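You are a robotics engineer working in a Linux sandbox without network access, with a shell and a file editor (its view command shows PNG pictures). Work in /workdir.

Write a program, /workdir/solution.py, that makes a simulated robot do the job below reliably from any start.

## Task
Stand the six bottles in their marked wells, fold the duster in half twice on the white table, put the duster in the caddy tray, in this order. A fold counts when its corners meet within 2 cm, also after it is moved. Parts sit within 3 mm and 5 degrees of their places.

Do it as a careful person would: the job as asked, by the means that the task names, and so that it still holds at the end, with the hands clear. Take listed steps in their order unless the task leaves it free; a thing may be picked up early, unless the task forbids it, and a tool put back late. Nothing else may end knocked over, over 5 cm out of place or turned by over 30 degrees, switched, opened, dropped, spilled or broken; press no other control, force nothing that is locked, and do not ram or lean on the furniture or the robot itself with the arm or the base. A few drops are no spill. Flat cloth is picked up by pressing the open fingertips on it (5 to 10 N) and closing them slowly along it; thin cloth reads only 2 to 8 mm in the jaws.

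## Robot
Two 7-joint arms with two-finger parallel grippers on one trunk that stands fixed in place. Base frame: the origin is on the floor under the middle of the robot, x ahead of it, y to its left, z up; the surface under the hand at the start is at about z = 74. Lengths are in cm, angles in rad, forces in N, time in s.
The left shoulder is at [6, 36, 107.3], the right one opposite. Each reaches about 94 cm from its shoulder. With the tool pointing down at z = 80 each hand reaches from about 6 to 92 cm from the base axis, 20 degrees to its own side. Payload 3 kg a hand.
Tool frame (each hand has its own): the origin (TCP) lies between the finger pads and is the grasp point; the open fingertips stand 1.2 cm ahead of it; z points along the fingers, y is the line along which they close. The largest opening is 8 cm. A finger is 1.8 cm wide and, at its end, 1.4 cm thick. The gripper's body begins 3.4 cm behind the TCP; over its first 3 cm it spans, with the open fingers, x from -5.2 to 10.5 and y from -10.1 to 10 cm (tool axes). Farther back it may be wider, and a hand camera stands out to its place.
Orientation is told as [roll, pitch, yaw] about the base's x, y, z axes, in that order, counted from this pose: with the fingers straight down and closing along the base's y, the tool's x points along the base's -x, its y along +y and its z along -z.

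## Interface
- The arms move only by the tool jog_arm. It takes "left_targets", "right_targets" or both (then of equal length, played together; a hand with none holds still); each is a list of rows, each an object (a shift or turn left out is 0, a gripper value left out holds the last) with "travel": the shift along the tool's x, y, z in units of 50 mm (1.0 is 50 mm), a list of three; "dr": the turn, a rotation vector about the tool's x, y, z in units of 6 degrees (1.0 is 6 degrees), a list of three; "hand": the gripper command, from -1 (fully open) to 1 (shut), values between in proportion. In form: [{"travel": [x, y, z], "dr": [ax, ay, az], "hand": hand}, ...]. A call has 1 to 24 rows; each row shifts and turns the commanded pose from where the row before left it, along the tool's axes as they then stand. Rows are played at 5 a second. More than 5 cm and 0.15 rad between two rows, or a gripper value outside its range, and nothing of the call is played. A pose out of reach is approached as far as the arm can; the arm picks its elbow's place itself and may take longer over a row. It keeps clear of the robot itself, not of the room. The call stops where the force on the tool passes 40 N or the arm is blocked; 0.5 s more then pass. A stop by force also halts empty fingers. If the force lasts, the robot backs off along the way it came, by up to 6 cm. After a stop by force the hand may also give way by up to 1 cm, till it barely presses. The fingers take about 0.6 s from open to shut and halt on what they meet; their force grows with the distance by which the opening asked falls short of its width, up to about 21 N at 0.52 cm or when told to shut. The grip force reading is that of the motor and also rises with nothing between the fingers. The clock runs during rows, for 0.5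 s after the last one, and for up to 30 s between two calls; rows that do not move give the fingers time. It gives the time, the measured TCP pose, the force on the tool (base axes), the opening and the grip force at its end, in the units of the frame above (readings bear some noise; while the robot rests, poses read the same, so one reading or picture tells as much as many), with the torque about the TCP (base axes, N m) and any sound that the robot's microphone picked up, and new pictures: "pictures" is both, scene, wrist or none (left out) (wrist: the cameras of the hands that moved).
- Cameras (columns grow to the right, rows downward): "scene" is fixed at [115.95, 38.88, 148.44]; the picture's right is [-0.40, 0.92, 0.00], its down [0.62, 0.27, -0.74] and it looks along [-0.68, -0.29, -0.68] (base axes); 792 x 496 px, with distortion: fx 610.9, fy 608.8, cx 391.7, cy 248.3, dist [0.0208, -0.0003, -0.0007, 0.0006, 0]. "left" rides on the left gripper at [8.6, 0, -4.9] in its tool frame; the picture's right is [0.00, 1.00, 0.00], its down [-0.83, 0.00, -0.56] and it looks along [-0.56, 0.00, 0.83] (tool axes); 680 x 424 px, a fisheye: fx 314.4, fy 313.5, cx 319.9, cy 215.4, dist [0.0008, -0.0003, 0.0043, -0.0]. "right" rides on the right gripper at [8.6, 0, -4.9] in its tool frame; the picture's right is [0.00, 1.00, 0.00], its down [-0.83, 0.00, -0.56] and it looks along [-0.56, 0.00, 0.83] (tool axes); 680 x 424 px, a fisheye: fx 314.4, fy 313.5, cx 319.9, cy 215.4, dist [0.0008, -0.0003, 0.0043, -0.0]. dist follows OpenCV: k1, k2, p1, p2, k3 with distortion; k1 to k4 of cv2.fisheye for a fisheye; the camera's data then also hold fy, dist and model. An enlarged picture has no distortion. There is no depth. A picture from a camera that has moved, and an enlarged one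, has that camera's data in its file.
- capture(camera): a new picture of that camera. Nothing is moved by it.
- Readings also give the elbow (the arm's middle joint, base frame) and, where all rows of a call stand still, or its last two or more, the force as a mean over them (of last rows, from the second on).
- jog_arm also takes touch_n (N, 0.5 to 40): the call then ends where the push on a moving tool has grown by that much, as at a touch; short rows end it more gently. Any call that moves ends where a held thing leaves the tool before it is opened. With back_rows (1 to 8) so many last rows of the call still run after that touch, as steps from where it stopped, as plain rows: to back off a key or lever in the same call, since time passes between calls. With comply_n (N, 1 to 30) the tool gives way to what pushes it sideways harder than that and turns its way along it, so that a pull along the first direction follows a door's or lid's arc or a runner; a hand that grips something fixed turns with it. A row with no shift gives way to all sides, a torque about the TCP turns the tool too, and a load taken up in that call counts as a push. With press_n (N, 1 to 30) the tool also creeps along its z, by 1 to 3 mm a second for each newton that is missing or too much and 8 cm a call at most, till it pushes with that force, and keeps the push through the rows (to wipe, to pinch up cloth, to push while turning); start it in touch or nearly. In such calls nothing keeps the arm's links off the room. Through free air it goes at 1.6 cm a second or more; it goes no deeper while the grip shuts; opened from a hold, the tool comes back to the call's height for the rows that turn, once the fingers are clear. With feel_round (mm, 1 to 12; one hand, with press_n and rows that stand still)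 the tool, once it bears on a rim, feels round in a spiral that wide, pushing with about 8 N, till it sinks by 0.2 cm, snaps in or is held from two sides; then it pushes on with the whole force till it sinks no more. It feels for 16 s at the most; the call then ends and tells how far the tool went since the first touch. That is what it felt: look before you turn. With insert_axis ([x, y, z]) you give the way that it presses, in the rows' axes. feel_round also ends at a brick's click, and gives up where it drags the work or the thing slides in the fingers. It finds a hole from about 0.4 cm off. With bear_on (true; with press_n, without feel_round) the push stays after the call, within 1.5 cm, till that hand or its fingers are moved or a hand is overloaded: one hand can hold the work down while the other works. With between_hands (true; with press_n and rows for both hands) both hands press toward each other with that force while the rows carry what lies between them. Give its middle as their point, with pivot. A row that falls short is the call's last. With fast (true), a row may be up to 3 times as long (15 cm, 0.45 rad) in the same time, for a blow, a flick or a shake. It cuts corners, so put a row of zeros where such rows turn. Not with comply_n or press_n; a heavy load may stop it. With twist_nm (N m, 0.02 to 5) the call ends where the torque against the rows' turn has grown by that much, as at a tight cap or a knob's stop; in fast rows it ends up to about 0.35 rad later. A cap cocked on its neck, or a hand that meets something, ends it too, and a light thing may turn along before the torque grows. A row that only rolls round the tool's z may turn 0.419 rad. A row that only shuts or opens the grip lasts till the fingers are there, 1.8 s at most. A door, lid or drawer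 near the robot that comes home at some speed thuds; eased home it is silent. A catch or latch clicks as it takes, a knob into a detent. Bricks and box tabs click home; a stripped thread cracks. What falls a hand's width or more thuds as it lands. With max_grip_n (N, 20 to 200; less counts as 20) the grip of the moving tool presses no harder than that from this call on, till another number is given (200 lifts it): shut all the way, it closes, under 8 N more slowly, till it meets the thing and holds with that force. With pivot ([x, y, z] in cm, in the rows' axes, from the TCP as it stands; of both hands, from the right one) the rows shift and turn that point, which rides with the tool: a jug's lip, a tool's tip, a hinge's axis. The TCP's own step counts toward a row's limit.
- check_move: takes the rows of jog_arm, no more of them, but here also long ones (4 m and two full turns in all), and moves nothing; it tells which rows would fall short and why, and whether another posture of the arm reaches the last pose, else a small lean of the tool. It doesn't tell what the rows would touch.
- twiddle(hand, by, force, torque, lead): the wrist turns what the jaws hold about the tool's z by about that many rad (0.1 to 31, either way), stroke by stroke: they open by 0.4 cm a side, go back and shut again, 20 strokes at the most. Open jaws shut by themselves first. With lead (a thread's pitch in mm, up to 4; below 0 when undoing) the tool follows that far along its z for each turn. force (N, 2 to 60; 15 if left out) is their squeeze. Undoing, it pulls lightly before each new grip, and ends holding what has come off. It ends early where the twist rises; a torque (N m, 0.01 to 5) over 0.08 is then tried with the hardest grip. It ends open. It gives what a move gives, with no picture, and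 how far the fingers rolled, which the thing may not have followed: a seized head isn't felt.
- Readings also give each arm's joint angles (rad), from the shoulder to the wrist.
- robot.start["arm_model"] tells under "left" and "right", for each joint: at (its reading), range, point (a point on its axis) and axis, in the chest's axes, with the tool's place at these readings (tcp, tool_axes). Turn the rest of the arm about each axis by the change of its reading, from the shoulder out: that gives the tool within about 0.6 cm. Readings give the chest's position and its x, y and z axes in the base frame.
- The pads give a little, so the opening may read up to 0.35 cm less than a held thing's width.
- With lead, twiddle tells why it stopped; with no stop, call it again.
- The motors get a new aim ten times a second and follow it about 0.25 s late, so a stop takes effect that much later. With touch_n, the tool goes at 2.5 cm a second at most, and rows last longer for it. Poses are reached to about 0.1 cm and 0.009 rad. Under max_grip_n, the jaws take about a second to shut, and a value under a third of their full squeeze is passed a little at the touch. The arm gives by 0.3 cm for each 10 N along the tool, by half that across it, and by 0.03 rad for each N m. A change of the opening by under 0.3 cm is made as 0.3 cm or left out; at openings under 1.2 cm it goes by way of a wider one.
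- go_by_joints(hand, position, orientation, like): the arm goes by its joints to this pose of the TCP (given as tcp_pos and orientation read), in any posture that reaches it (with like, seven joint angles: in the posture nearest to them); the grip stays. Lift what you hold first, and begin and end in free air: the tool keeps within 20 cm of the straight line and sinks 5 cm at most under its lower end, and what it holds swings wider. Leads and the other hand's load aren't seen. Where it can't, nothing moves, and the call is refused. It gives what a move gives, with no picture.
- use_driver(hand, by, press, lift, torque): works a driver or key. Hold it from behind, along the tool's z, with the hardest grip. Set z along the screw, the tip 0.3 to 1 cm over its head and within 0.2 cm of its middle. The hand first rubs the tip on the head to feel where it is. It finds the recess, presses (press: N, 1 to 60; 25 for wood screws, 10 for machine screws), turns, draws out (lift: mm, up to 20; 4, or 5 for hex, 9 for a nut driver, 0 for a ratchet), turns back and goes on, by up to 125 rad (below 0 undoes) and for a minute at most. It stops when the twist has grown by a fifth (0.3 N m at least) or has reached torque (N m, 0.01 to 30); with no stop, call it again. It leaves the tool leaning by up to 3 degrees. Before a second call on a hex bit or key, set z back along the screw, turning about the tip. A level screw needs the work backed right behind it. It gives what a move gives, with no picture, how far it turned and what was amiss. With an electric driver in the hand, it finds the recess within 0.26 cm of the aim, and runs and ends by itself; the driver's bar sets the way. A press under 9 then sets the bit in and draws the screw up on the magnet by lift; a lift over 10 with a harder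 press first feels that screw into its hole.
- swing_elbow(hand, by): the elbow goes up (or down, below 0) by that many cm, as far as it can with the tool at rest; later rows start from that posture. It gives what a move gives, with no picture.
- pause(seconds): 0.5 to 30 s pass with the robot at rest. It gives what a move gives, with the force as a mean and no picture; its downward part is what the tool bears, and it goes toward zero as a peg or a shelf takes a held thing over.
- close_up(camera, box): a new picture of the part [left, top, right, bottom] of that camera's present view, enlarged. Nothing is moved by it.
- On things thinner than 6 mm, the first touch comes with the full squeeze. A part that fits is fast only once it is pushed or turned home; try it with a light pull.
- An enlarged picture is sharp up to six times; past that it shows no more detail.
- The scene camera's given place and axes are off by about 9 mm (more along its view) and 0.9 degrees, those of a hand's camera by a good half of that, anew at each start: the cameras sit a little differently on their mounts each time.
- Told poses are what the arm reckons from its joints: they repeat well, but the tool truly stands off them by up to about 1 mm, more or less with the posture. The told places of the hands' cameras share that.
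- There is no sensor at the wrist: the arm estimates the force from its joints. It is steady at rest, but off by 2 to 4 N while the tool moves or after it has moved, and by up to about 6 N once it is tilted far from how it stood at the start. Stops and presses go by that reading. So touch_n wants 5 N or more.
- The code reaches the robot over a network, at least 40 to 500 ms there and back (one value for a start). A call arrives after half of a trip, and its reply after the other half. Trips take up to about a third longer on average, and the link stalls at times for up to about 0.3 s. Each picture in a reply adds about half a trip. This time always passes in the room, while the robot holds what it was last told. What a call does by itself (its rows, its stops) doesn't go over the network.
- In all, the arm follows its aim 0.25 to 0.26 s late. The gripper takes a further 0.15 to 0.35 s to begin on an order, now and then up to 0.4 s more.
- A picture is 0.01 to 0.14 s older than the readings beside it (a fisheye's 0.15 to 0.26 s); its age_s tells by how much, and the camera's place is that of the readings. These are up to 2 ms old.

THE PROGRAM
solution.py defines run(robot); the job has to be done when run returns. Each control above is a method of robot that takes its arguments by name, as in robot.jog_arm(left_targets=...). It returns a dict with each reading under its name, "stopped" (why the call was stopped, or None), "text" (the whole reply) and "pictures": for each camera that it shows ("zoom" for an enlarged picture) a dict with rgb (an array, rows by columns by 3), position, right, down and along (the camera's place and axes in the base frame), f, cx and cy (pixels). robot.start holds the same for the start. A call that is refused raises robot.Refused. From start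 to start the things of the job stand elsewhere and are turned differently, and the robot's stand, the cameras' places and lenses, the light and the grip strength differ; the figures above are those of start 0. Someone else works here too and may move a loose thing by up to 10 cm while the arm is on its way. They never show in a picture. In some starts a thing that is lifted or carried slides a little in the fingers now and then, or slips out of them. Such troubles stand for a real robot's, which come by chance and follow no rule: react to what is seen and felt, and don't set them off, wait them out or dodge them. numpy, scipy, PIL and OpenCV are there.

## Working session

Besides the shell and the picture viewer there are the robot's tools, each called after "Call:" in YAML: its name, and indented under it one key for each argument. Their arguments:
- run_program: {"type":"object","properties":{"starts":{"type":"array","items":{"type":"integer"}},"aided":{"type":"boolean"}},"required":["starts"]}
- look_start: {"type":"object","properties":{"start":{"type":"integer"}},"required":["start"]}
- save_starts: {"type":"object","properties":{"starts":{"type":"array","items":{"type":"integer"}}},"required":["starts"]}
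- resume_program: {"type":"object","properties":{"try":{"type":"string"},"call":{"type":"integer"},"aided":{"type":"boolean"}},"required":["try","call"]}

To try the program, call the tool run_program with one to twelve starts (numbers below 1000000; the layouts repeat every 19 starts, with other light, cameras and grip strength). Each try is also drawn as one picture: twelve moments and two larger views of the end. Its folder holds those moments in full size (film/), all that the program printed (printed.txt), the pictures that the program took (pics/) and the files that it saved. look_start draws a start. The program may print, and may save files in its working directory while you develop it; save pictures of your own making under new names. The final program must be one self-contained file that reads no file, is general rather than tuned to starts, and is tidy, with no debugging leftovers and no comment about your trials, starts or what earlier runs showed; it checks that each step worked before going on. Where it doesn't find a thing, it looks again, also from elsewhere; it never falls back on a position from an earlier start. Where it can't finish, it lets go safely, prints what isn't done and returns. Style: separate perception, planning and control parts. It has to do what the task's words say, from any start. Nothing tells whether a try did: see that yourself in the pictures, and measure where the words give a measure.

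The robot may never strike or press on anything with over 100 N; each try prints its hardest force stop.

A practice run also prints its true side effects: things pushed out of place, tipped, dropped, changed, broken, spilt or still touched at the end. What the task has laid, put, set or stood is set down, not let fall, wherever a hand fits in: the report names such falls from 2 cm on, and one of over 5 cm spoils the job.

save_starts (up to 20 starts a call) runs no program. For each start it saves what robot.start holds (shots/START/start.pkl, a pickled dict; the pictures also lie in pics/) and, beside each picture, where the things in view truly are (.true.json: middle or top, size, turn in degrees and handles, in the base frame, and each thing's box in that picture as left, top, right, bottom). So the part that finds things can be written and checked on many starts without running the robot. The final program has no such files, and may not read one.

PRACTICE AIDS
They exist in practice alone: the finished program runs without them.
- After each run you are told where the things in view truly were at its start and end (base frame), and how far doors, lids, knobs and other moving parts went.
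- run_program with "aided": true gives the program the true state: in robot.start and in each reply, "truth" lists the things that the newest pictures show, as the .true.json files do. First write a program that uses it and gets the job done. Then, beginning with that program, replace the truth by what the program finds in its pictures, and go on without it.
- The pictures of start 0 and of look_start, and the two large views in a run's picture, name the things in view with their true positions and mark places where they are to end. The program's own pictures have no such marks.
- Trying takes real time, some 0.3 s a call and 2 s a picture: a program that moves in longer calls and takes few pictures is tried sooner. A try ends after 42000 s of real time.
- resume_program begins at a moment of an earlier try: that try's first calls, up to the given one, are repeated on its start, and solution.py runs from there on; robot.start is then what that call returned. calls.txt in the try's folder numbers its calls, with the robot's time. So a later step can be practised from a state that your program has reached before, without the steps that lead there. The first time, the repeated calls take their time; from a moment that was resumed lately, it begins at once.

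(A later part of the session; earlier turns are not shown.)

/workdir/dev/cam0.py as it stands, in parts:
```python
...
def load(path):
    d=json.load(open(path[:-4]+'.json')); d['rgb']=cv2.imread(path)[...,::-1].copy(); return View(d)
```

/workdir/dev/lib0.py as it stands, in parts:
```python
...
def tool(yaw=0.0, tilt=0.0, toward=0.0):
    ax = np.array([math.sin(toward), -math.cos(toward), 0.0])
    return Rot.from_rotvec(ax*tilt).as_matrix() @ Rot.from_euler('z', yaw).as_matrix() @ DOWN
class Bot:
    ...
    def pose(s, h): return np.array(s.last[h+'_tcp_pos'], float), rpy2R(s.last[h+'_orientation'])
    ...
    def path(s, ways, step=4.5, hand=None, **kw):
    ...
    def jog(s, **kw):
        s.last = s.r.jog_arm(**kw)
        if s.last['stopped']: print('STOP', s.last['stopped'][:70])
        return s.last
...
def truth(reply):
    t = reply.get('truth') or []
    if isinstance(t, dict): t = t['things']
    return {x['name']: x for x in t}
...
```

View /workdir/runs/029_start0/sheet.png

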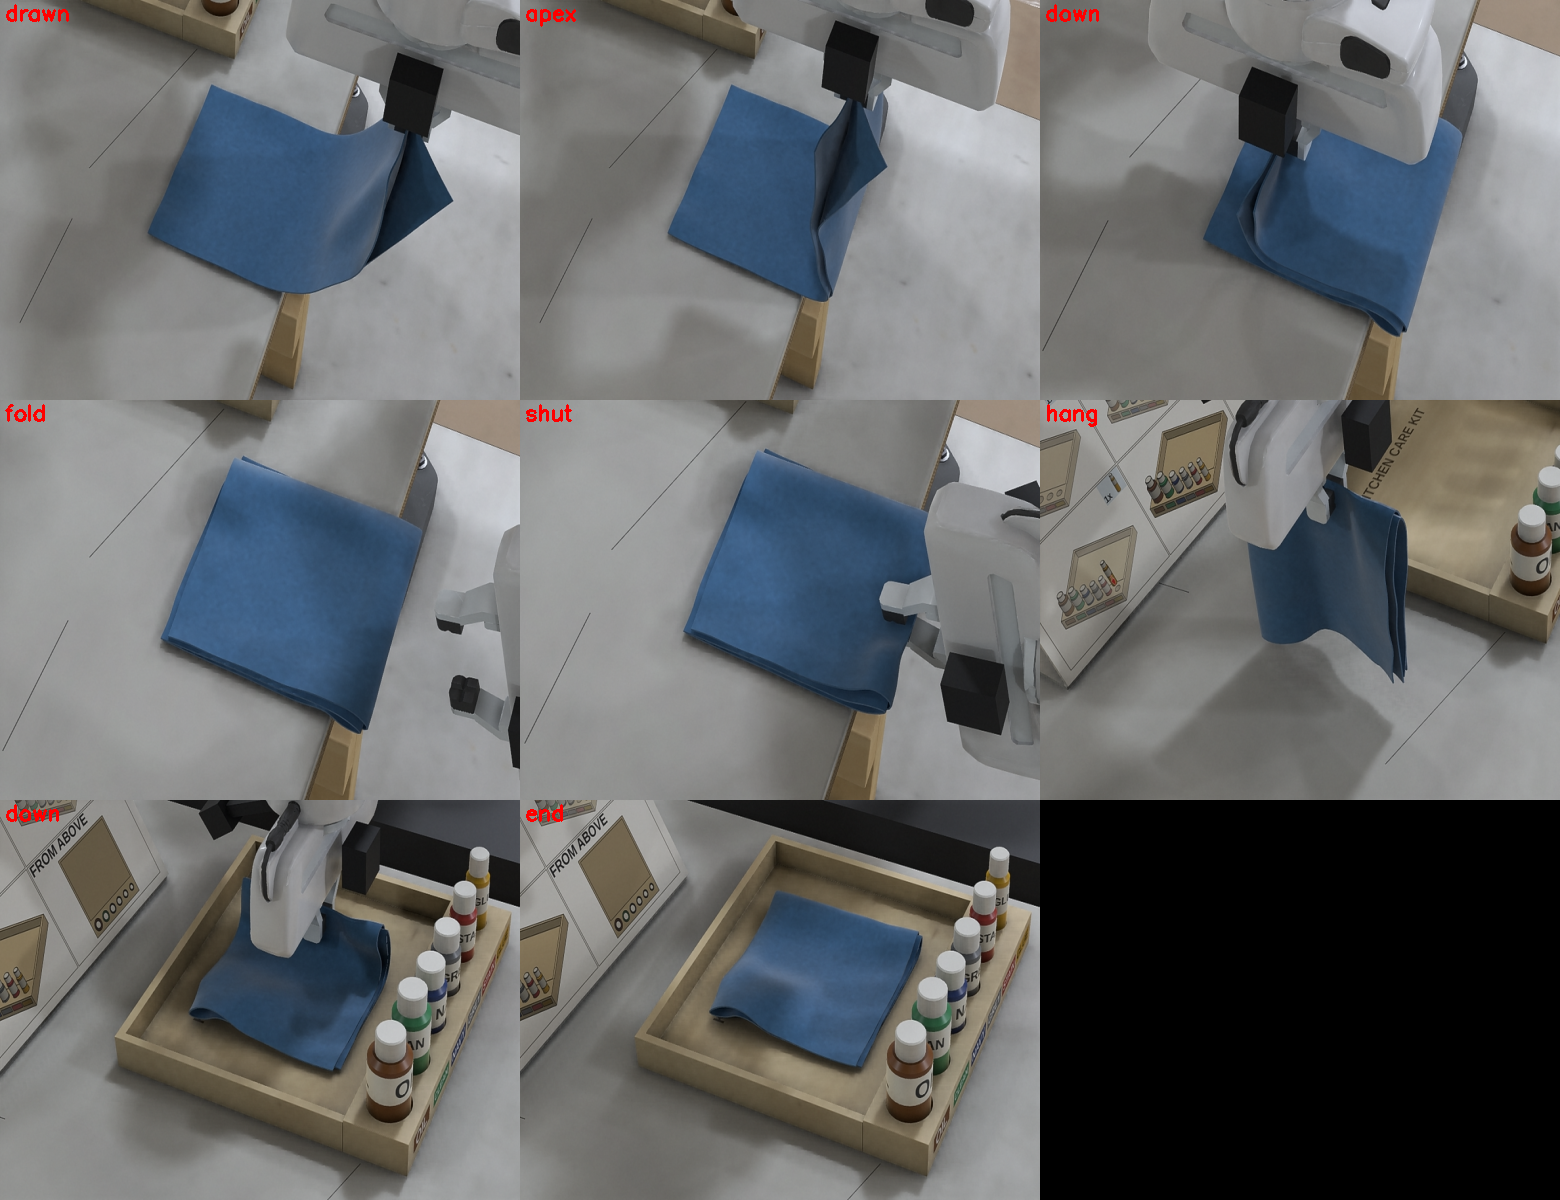

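```bash
cd /workdir; cat > dev/lay.py <<'EOF'
import json,glob,pickle,numpy as np
def things(i):
    T={}
    for f in glob.glob(f'/workdir/shots/{i}/pics/*.true.json'):
        for t in json.load(open(f))['things']: T[t['name']]=t
    return T
if __name__=='__main__':
  for i in range(19):
    T=things(i); s=pickle.load(open(f'/workdir/shots/{i}/start.pkl','rb'))
    y0=round(T['white table']['top'][1]+6)
    bs=' '.join(f"{n.split()[-2][:2] if n.split()[0] in('wood','door','cherry') else n[:2]}({t['centre'][0]:.0f},{t['centre'][1]-y0:.0f})" for n,t in sorted(T.items(),key=lambda k:k[1].get('centre',[0])[0]) if 'bottle' in n)
    d=T['duster']; c=np.array(d['own_corners']); u=c[0]-c[1]
    L=T.get('leaflet',{})
    print(i,y0,bs,'| D',d['centre'][0],round(d['centre'][1]-y0,1),round(np.degrees(np.arctan2(u[1],u[0]))),'| L',L['centre'][0],round(L['centre'][1]-y0,1),L['yaw'],'|',np.round(s['left_tcp_pos']).astype(int),np.round(s['right_tcp_pos']).astype(int))
  print(s['arm_model']['left'])
EOF
python dev/lay.py; python - <<'EOF'
import cv2,numpy as np
ims=[cv2.resize(cv2.imread(f'/workdir/shots/{i}/pics/000_left.png'),(510,318),interpolation=cv2.INTER_AREA) for i in range(1,13)]
cv2.imwrite('/workdir/tmp/a.png',np.vstack([np.hstack(ims[i:i+3]) for i in range(0,12,3)]))
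EOF
```

```text
0 0 na(31,20) gl(48,24) st(54,22) oi(64,20) cl(69,20) gr(80,19) | D 71.2 -0.4 -6 | L 51.8 -27.9 176.0 | [ 53  30 105] [ 66 -21 109]
1 0 na(33,20) gl(41,21) oi(58,19) st(64,23) gr(77,22) cl(88,15) | D 72.0 -0.7 6 | L 51.9 -27.7 -177.0 | [ 50  29 105] [ 54 -10 109]
2 -10 gl(41,22) oi(55,22) na(61,24) gr(69,25) cl(71,19) st(79,19) | D 72.1 -0.5 -2 | L 61.0 -28.9 178.0 | [ 59  22 105] [ 48 -22 107]
3 5 na(39,23) gl(46,21) oi(54,20) st(62,23) cl(70,20) gr(88,14) | D 71.7 -0.5 6 | L 61.6 -30.3 -179.0 | [ 42  31 103] [ 41  -6 106]
4 5 na(44,21) gl(50,24) oi(56,24) st(57,18) cl(72,24) gr(89,22) | D 69.8 -0.8 4 | L 54.6 -28.9 179.0 | [ 53  42 101] [ 66 -11 103]
5 10 st(34,25) na(42,23) gl(49,20) oi(63,19) cl(71,23) gr(89,24) | D 74.5 -1.4 0 | L 51.2 -28.7 179.0 | [ 44  36 102] [66  1 98]
6 0 oi(35,22) na(44,22) gl(53,22) st(58,21) gr(69,20) cl(84,22) | D 73.6 -0.4 8 | L 52.3 -28.6 177.0 | [46 30 98] [ 50 -13 103]
7 -5 na(43,22) gl(48,24) oi(57,18) gr(58,24) st(63,22) cl(70,22) | D 73.3 -0.1 15 | L 49.3 -26.9 172.0 | [ 50  26 106] [ 59 -25 110]
8 0 na(36,21) st(45,21) gl(50,20) oi(66,21) gr(81,24) cl(84,19) | D 73.2 0.3 -1 | L 58.6 -28.0 -176.0 | [ 54  31 108] [ 58 -16 103]
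9 0 na(35,24) gl(52,24) cl(58,19) oi(69,20) st(75,22) gr(84,21) | D 69.3 -2.3 1 | L 53.1 -27.9 -176.0 | [51 33 99] [ 63 -16 107]
10 0 na(43,24) gl(49,23) oi(54,22) st(64,20) cl(73,24) gr(89,24) | D 72.7 0.3 5 | L 56.7 -26.2 -176.0 | [ 50  31 103] [ 63 -21 108]
11 -10 na(41,23) gl(49,20) oi(57,25) st(62,22) cl(76,19) gr(88,19) | D 73.0 -0.3 -6 | L 55.9 -29.7 -179.0 | [ 54  24 105] [ 62 -27 107]
12 -10 na(26,23) cl(41,21) gl(50,24) st(56,22) oi(70,22) gr(78,23) | D 74.6 1.1 2 | L 46.5 -28.5 -177.0 | [ 51  20 101] [ 52 -27 108]
13 0 na(34,22) gl(41,22) oi(59,19) gr(69,22) st(76,22) cl(92,19) | D 71.9 -1.3 -7 | L 50.7 -27.3 -177.0 | [ 48  34 101] [ 58 -11 104]
14 0 na(36,23) st(42,20) gl(56,19) oi(64,22) cl(74,20) gr(89,16) | D 71.7 -0.3 -9 | L 56.1 -26.9 174.0 | [45 29 98] [ 67 -12 103]
15 -10 na(44,24) gl(49,24) oi(56,25) st(57,19) cl(70,22) gr(82,23) | D 72.5 -0.7 5 | L 53.7 -27.7 -176.0 | [ 58  19 105] [ 57 -26 108]
16 -5 na(30,21) gl(44,21) st(66,25) oi(71,21) gr(83,24) cl(89,10) | D 72.0 -0.6 -5 | L 47.9 -26.9 -178.0 | [ 55  36 105] [ 55 -19 108]
17 -5 na(41,21) gl(49,23) oi(58,22) cl(66,22) gr(77,24) st(77,20) | D 75.6 -2.0 2 | L 49.2 -27.7 -177.0 | [ 45  25 108] [ 64 -27 102]
18 0 oi(35,23) gl(47,24) st(60,20) na(67,19) gr(76,19) cl(90,25) | D 71.3 -0.2 10 | L 57.0 -27.1 175.0 | [ 57  38 105] [ 64 -20 107]
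{'at': [-0.06388, -0.07784, 0.02513, 2.22896, 0.00227, 0.99047, -0.04084], 'range': [[-2.86234, 2.86234], [-1.72788, 1.72788], [-2.86234, 2.86234], [0.10472, 3.03687], [-2.86234, 2.86234], [-0.57596, 3.12414], [-3.64774, 2.07694]], 'point': [[6.0, 36.0, 0.0], [6.0, 36.0, 0.0], [3.55, 35.84, 31.5], [11.76, 36.16, 32.15], [48.37, 37.61, 17.99], [48.37, 37.61, 17.99], [57.17, 37.96, 7.29]], 'axis': [[0.0, 0.0, -1.0], [-0.0638, 0.998, 0.0], [0.0777, 0.005, -0.997], [-0.0388, 0.9992, 0.002], [-0.8357, -0.0335, 0.5482], [-0.0401, 0.9992, 0.0], [0.0, 0.0, 1.0]], 'slides': [False, False, False, False, False, False, False], 'tcp': [57.17, 37.96, -2.71], 'tool_axes': [[-1.0, 0.0007, 0.0], [0.0007, 1.0, 0.0], [0.0, 0.0, -1.0]]}
```

View /workdir/tmp/a.png

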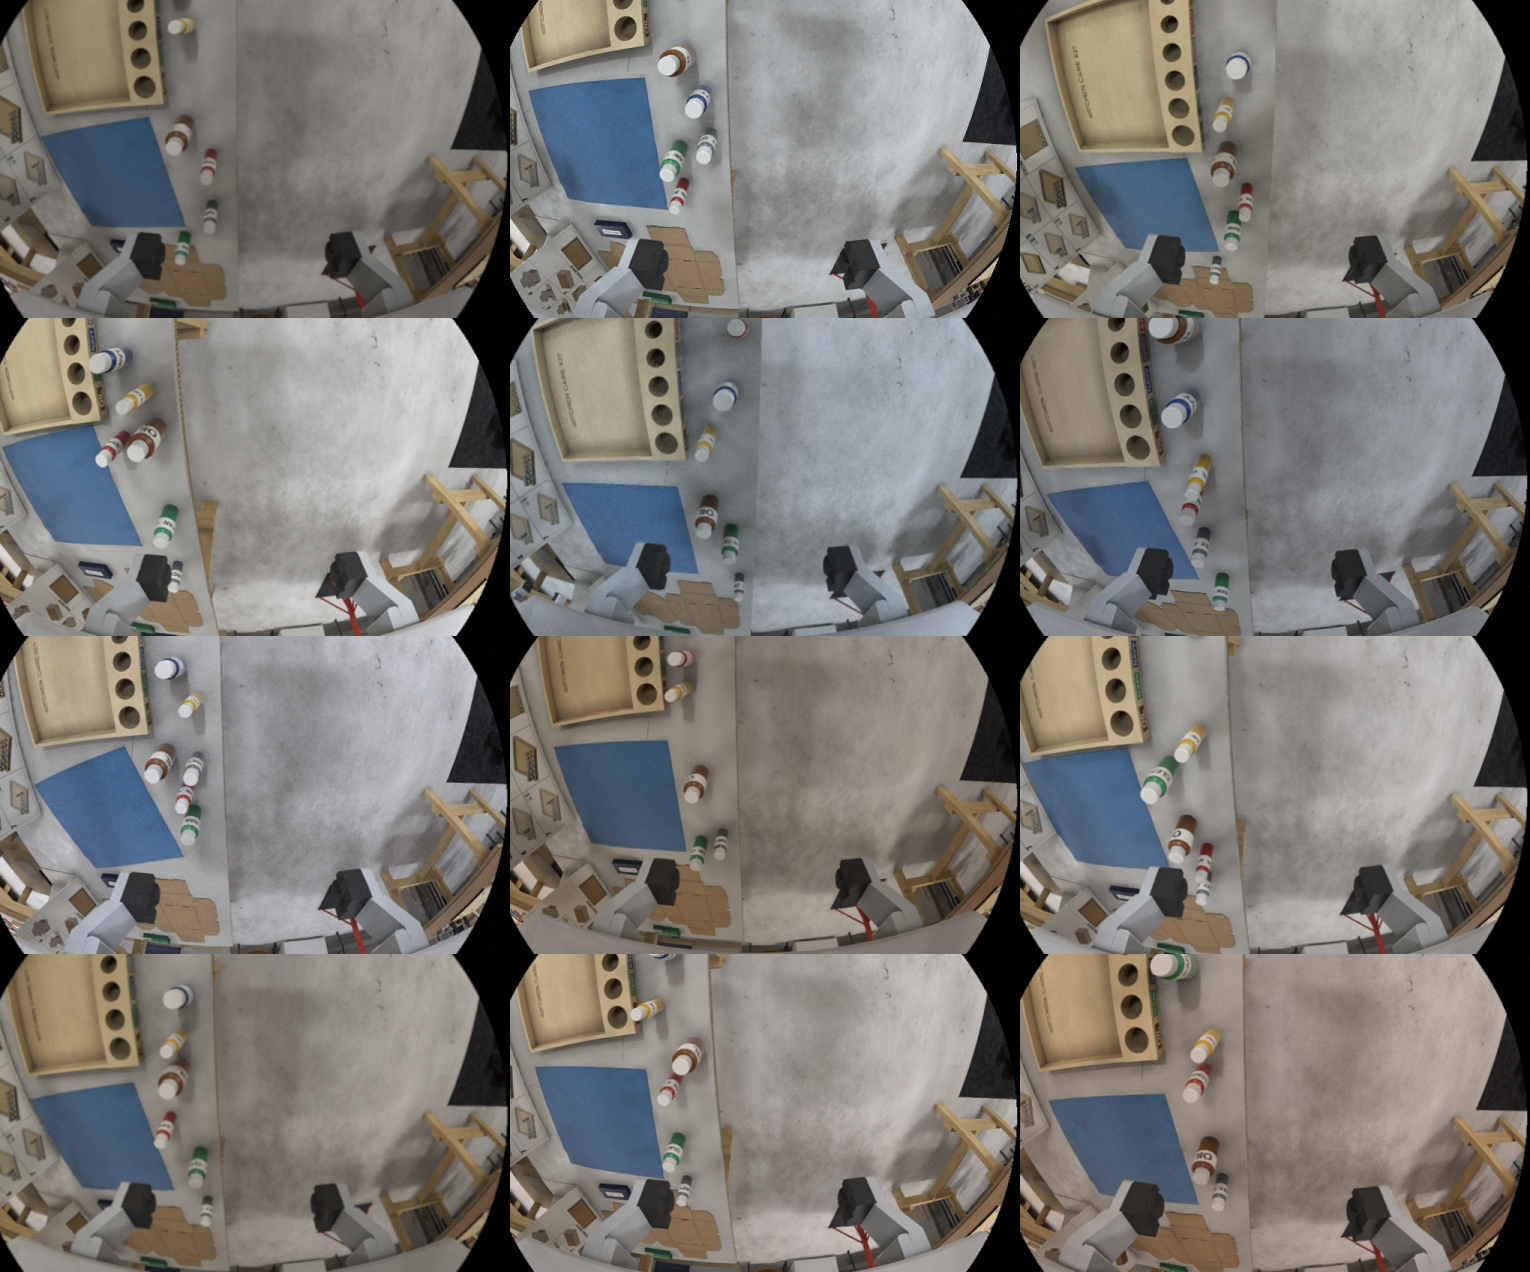

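```bash
cd /workdir; cat > dev/e16.py <<'EOF'
def run(robot):
    b = Bot(robot); T = truth(robot.start); h='left'
    for k in robot.start: 
        if k not in('pictures','text','truth','arm_model'): print(k,end='; ')
    y0=T['white table']['top'][1]+6
    b.path({'right':[(b.pose('right')[0]*[1,1,0]+[0,0,112],tool(0)),([45,-38,114],tool(0))]})
    def eye(e,yaw,pitch):
        R=tool(yaw,0.594-pitch,yaw+math.pi)
        return np.array(e)-R@np.array([8.6,0,-4.9]),R
    def look(p,R,zoom=None):
        b.path({h:[(p,R)]}); b.jog(left_targets=[{}]*3,pictures='wrist'); print(np.round(p),np.round(b.pose(h)[0]-p,1),b.last['left_joint angles'])
        if zoom: robot.close_up(camera='left',box=zoom)
    q=math.pi/2
    look(*eye([45,30,116],-q,0.45))
    look(*eye([70,y0+38,104],-q,0.594),zoom=[200,60,440,230])
    look(*eye([42,y0+38,102],-q,0.594),zoom=[200,60,440,230])
    look(*eye([40,y0+20,99],-q,0.3))
    look(*eye([26,y0+14,98],0,0.594))
    look(*eye([40,y0+2,98],q,0.594))
    look(*eye([60,y0+2,106],q,0.594))
    look(*eye([60,y0+2,110],0,0.4))
    x,y,_=T['wood oil bottle']['centre']
    look([x,y,89],tool(0),zoom=[220,150,420,330])
    look([x,y,85],tool(0),zoom=[220,190,420,380])
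    x,y,_=T['grey paint bottle']['centre']
    b.path({h:[([x-10,y,92],tool(0))]})
    look([x-3,y,88],tool(0,0.3,0),zoom=[220,150,420,330])
EOF
(cat dev/lib0.py; cat dev/e16.py) > solution.py
```

```text
(no output)
```

Call:
run_program:
  starts: [7,11]
  aided: true

```text
start 7: the program ran to its end; ended at 42 s after 29 calls; force stops 0; side effects: none; picture: runs/030_start7/film.png
truly, at the start (base frame, cm): wood oil bottle middle [57.2, 13.3, 78.3], turned -175.0 degrees; door cleaner bottle middle [69.8, 17.0, 78.3], turned -132.0 degrees; navy paint bottle middle [42.8, 16.6, 77.8], turned -74.0 degrees; grey paint bottle middle [58.4, 18.6, 77.8], turned 62.0 degrees; cherry stain bottle middle [63.4, 16.7, 78.0], turned -177.0 degrees; wood glue bottle middle [48.2, 19.1, 78.3], turned -170.0 degrees; duster middle [73.3, -5.1, 74.1], its own corners [[83.8, 12.8, 74.1], [55.4, 5.4, 74.2], [62.7, -23.3, 74.1], [91.5, -15.8, 74.2]], 100% lying open; white table top [84.0, -11.0, 74.0], turned -180.0 degrees; caddy tray top [39.5, -4.1, 74.6], turned -180.0 degrees; leaflet middle [49.3, -31.9, 87.3], turned 172.0 degrees; care caddy middle [39.5, -1.7, 75.5], turned -180.0 degrees
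truly, at the end (base frame, cm): wood oil bottle middle [57.2, 13.3, 78.3], turned -175.0 degrees; door cleaner bottle middle [69.8, 17.0, 78.3], turned -132.0 degrees; navy paint bottle middle [42.8, 16.6, 77.8], turned -74.0 degrees; grey paint bottle middle [58.4, 18.6, 77.8], turned 62.0 degrees; cherry stain bottle middle [63.4, 16.7, 78.0], turned -177.0 degrees; wood glue bottle middle [48.2, 19.1, 78.3], turned -170.0 degrees; duster middle [73.3, -5.1, 74.1], its own corners [[83.8, 12.8, 74.1], [55.4, 5.4, 74.2], [62.7, -23.3, 74.1], [91.5, -15.8, 74.2]], 100% lying open; white table top [84.0, -11.0, 74.0], turned -180.0 degrees; caddy tray top [39.5, -4.1, 74.6], turned -180.0 degrees; care caddy middle [39.5, -1.7, 75.5], turned -180.0 degrees; leaflet middle [49.3, -31.9, 87.3], turned 172.0 degrees
truly, parts that move: brown mailer right inner wall turns from 90 (shut) to 0 (open) degrees: 0 at the start, 0 to 0 on the way, 0 at the end; brown mailer right wall top turns from 90 (shut) to 0 (open) degrees: 0 at the start, 0 to 0 on the way, 0 at the end; brown mailer right front ear turns from 90 (shut) to 0 (open) degrees: -0 at the start, -0 to -0 on the way, -0 at the end
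stopped; time_s; left_tcp_pos; left_orientation; left_force; left_wrist_torque; left_finger_gap; left_grip_force; left_joint angles; left_elbow; right_tcp_pos; right_orientation; right_force; right_wrist_torque; right_finger_gap; right_grip_force; right_joint angles; right_elbow; chest position; chest axes; [ 45.  22. 110.] [ 0. -0.  0.] [0.358, -0.396, 0.035, 2.4, -0.131, 1.197, -1.131]
[70. 24. 99.] [-0.  -0.   0.1] [0.236, 0.379, -0.061, 1.765, 0.024, 0.993, -1.408]
[42. 24. 97.] [ 0.  -0.1  0.1] [0.302, -0.363, 0.012, 2.735, 0.014, 0.77, -1.262]
[40.  8. 92.] [-0.1  0.   0. ] [0.401, 0.03, 0.349, 2.442, -0.281, 0.897, -0.616]
[35.  9. 93.] [-0.  0.  0.] [0.38, -0.237, 0.4, 2.728, 0.145, 0.639, 0.648]
[40.  6. 93.] [ 0. -0.  0.] [-0.632, -0.208, 1.382, 2.519, 0.332, 0.689, 2.058]
[ 60.   6. 101.] [-0.1  0.  -0. ] [-1.63, -0.567, 1.983, 1.84, 0.574, 1.126, 1.716]
[ 67.  -3. 104.] [0.  0.  0.1] [-2.251, -0.885, 2.449, 0.937, 0.59, 1.641, 0.347]
[57. 13. 89.] [0.  0.1 0.1] [-1.754, -0.538, 2.15, 2.149, 0.642, 0.791, -0.021]
[57. 13. 85.] [ 0.  0. -0.] [-1.824, -0.618, 2.241, 2.14, 0.745, 0.737, -0.079]
[55. 19. 88.] [-0.  -0.   0.1] [-1.777, -0.36, 2.236, 2.463, 0.635, 0.229, -0.084]

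start 11: the program ran to its end; ended at 54 s after 29 calls; force stops 0; side effects: none; picture: runs/030_start11/film.png
truly, at the start (base frame, cm): wood oil bottle middle [56.6, 15.1, 78.3], turned -170.0 degrees; door cleaner bottle middle [75.6, 9.4, 78.3], turned 102.0 degrees; navy paint bottle middle [40.8, 13.0, 77.8], turned 106.0 degrees; grey paint bottle middle [88.4, 8.9, 77.8], turned 64.0 degrees; cherry stain bottle middle [61.9, 11.5, 78.0], turned -32.0 degrees; wood glue bottle middle [49.0, 10.0, 78.3], turned 178.0 degrees; duster middle [73.0, -10.3, 74.1], its own corners [[89.1, 2.8, 74.1], [60.0, 5.9, 74.2], [56.6, -23.6, 74.1], [86.2, -26.7, 74.2]], 100% lying open; white table top [84.0, -16.0, 74.0], turned -180.0 degrees; caddy tray top [39.5, -9.1, 74.6], turned -180.0 degrees; leaflet middle [55.9, -39.7, 87.3], turned -179.0 degrees; care caddy middle [39.5, -6.7, 75.5], turned -180.0 degrees
truly, at the end (base frame, cm): wood oil bottle middle [56.6, 15.1, 78.3], turned -170.0 degrees; door cleaner bottle middle [75.6, 9.4, 78.3], turned 102.0 degrees; navy paint bottle middle [40.8, 13.0, 77.8], turned 106.0 degrees; grey paint bottle middle [88.4, 8.9, 77.8], turned 64.0 degrees; cherry stain bottle middle [61.9, 11.5, 78.0], turned -32.0 degrees; wood glue bottle middle [49.0, 10.0, 78.3], turned 178.0 degrees; duster middle [73.0, -10.3, 74.1], its own corners [[89.1, 2.8, 74.1], [60.0, 5.9, 74.2], [56.6, -23.6, 74.1], [86.2, -26.7, 74.2]], 100% lying open; white table top [84.0, -16.0, 74.0], turned -180.0 degrees; caddy tray top [39.5, -9.1, 74.6], turned -180.0 degrees; brown mailer right inner wall middle [96.8, 1.2, 74.1], turned to 0.0 degrees (shut 90.0, open 0.0); brown mailer right wall top middle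 [100.5, 1.2, 74.1], turned to 0.0 degrees (shut 90.0, open 0.0); brown mailer right front ear middle [105.5, 10.2, 74.1], turned to -0.0 degrees (shut 90.0, open 0.0); brown mailer right outer wall middle [104.2, 1.2, 74.1], turned to -0.0 degrees (shut 90.0, open 0.0); paint sample block middle [95.7, -14.5, 74.9], turned -87.0 degrees; brown mailer right back ear middle [105.5, -7.7, 74.1], turned to 0.0 degrees (shut 90.0, open 0.0); leaflet middle [55.9, -39.7, 87.3], turned -179.0 degrees
truly, parts that move: brown mailer right inner wall turns from 90 (shut) to 0 (open) degrees: 0 at the start, 0 to 0 on the way, 0 at the end; brown mailer right wall top turns from 90 (shut) to 0 (open) degrees: 0 at the start, 0 to 0 on the way, 0 at the end; brown mailer right front ear turns from 90 (shut) to 0 (open) degrees: -0 at the start, -0 to -0 on the way, -0 at the end; brown mailer right outer wall turns from 90 (shut) to 0 (open) degrees: -0 at the start, -0 to -0 on the way, -0 at the end; brown mailer right back ear turns from 90 (shut) to 0 (open) degrees: 0 at the start, 0 to 0 on the way, 0 at the end
stopped; time_s; left_tcp_pos; left_orientation; left_force; left_wrist_torque; left_finger_gap; left_grip_force; left_joint angles; left_elbow; right_tcp_pos; right_orientation; right_force; right_wrist_torque; right_finger_gap; right_grip_force; right_joint angles; right_elbow; chest position; chest axes; [ 45.  22. 110.] [-0. -0. -0.] [0.33, -0.4, 0.059, 2.403, -0.117, 1.192, -1.14]
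[70. 19. 99.] [ 0.  -0.   0.1] [0.246, 0.417, 0.009, 1.703, -0.002, 1.025, -1.314]
[42. 19. 97.] [ 0.1  0.1 -0.2] [0.332, -0.302, 0.103, 2.686, 0.035, 0.757, -1.164]
[40.  3. 92.] [-0.   0.   0.1] [0.449, 0.126, 0.379, 2.318, -0.298, 0.946, -0.539]
[35.  4. 93.] [ 0. -0. -0.] [0.452, -0.126, 0.398, 2.618, 0.08, 0.639, 0.782]
[40.  1. 93.] [-0. -0. -0.] [-0.845, -0.906, 1.585, 2.328, 1.056, 1.122, 1.667]
[ 60.   1. 101.] [0.  0.1 0. ] [-1.531, -0.911, 1.758, 1.696, 0.923, 1.346, 1.623]
[ 67.  -8. 104.] [-0.3  0.3 -0.1] [-2.351, -1.173, 2.232, 0.421, 0.913, 1.857, 0.536]
[57. 15. 89.] [-0.  0. -0.] [-1.604, -0.677, 1.962, 2.168, 0.85, 0.888, -0.171]
[57. 15. 85.] [-0. -0.  0.] [-1.674, -0.737, 2.063, 2.164, 0.932, 0.824, -0.223]
[85.  9. 88.] [-0.1 -0.1  0.1] [-2.349, -1.3, 2.182, 0.909, 0.941, 0.998, 0.065]
```

```bash
cd /workdir; ls runs | tail -3; ls runs/030*/pics | grep png | tr '\n' ' '; ls -l --time-style=full-iso runs/030*/pics runs/031*/pics | grep -E "000_left.png|zoom.png"
```

```text
029_start0
030_start11
030_start7
000_left.png 000_right.png 000_scene.png 004_left.png 006_left.png 008_zoom.png 010_left.png 011_zoom.png 014_left.png 017_left.png 020_left.png 022_left.png 025_left.png 027_left.png 029_zoom.png 031_left.png 032_zoom.png 036_left.png 037_zoom.png 000_left.png 000_right.png 000_scene.png 003_left.png 006_left.png 007_zoom.png 010_left.png 011_zoom.png 013_left.png 016_left.png 018_left.png 021_left.png 024_left.png 026_left.png 027_zoom.png 030_left.png 031_zoom.png 034_left.png 036_zoom.png -rw-r--r-- 1 agent agent 365193 1970-01-01 00:00:00.000000000 +0000 000_left.png
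-rw-r--r-- 1 agent agent 473928 1970-01-01 00:00:00.000000000 +0000 008_zoom.png
-rw-r--r-- 1 agent agent 493286 1970-01-01 00:00:00.000000000 +0000 011_zoom.png
-rw-r--r-- 1 agent agent 477895 1970-01-01 00:00:00.000000000 +0000 029_zoom.png
-rw-r--r-- 1 agent agent 484909 1970-01-01 00:00:00.000000000 +0000 032_zoom.png
-rw-r--r-- 1 agent agent 473320 1970-01-01 00:00:00.000000000 +0000 037_zoom.png
-rw-r--r-- 1 agent agent 458582 1970-01-01 00:00:00.000000000 +0000 000_left.png
-rw-r--r-- 1 agent agent 676435 1970-01-01 00:00:00.000000000 +0000 007_zoom.png
-rw-r--r-- 1 agent agent 682416 1970-01-01 00:00:00.000000000 +0000 011_zoom.png
-rw-r--r-- 1 agent agent 687803 1970-01-01 00:00:00.000000000 +0000 027_zoom.png
-rw-r--r-- 1 agent agent 690909 1970-01-01 00:00:00.000000000 +0000 031_zoom.png
-rw-r--r-- 1 agent agent 684911 1970-01-01 00:00:00.000000000 +0000 036_zoom.pngls: cannot access 'runs/031*/pics': No such file or directory
```

```bash
cd /workdir; cat > dev/mos.py <<'EOF'
import sys,glob,cv2,numpy as np
# mos.py cols width files...
cols=int(sys.argv[1]); w=int(sys.argv[2]); fs=sys.argv[3:]; h=int(w*424/680)
ims=[]
for f in fs:
    im=cv2.imread(f); s=min(w/im.shape[1],h/im.shape[0]); im=cv2.resize(im,None,fx=s,fy=s,interpolation=cv2.INTER_AREA)
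    o=np.zeros((h,w,3),np.uint8); o[:im.shape[0],:im.shape[1]]=im[:h,:w]; cv2.putText(o,f.split('/')[-1][:-4],(4,16),0,0.5,(0,0,255),1); ims.append(o)
ims+=[np.zeros_like(ims[0])]*(-len(ims)%cols)
cv2.imwrite('/workdir/tmp/a.png',np.vstack([np.hstack(ims[i:i+cols]) for i in range(0,len(ims),cols)]))
EOF
python dev/mos.py 3 640 $(ls runs/030_start7/pics/*_left.png runs/030_start7/pics/*zoom.png | sort | tail -n +2 | head -15)
```

```text
(no output)
```

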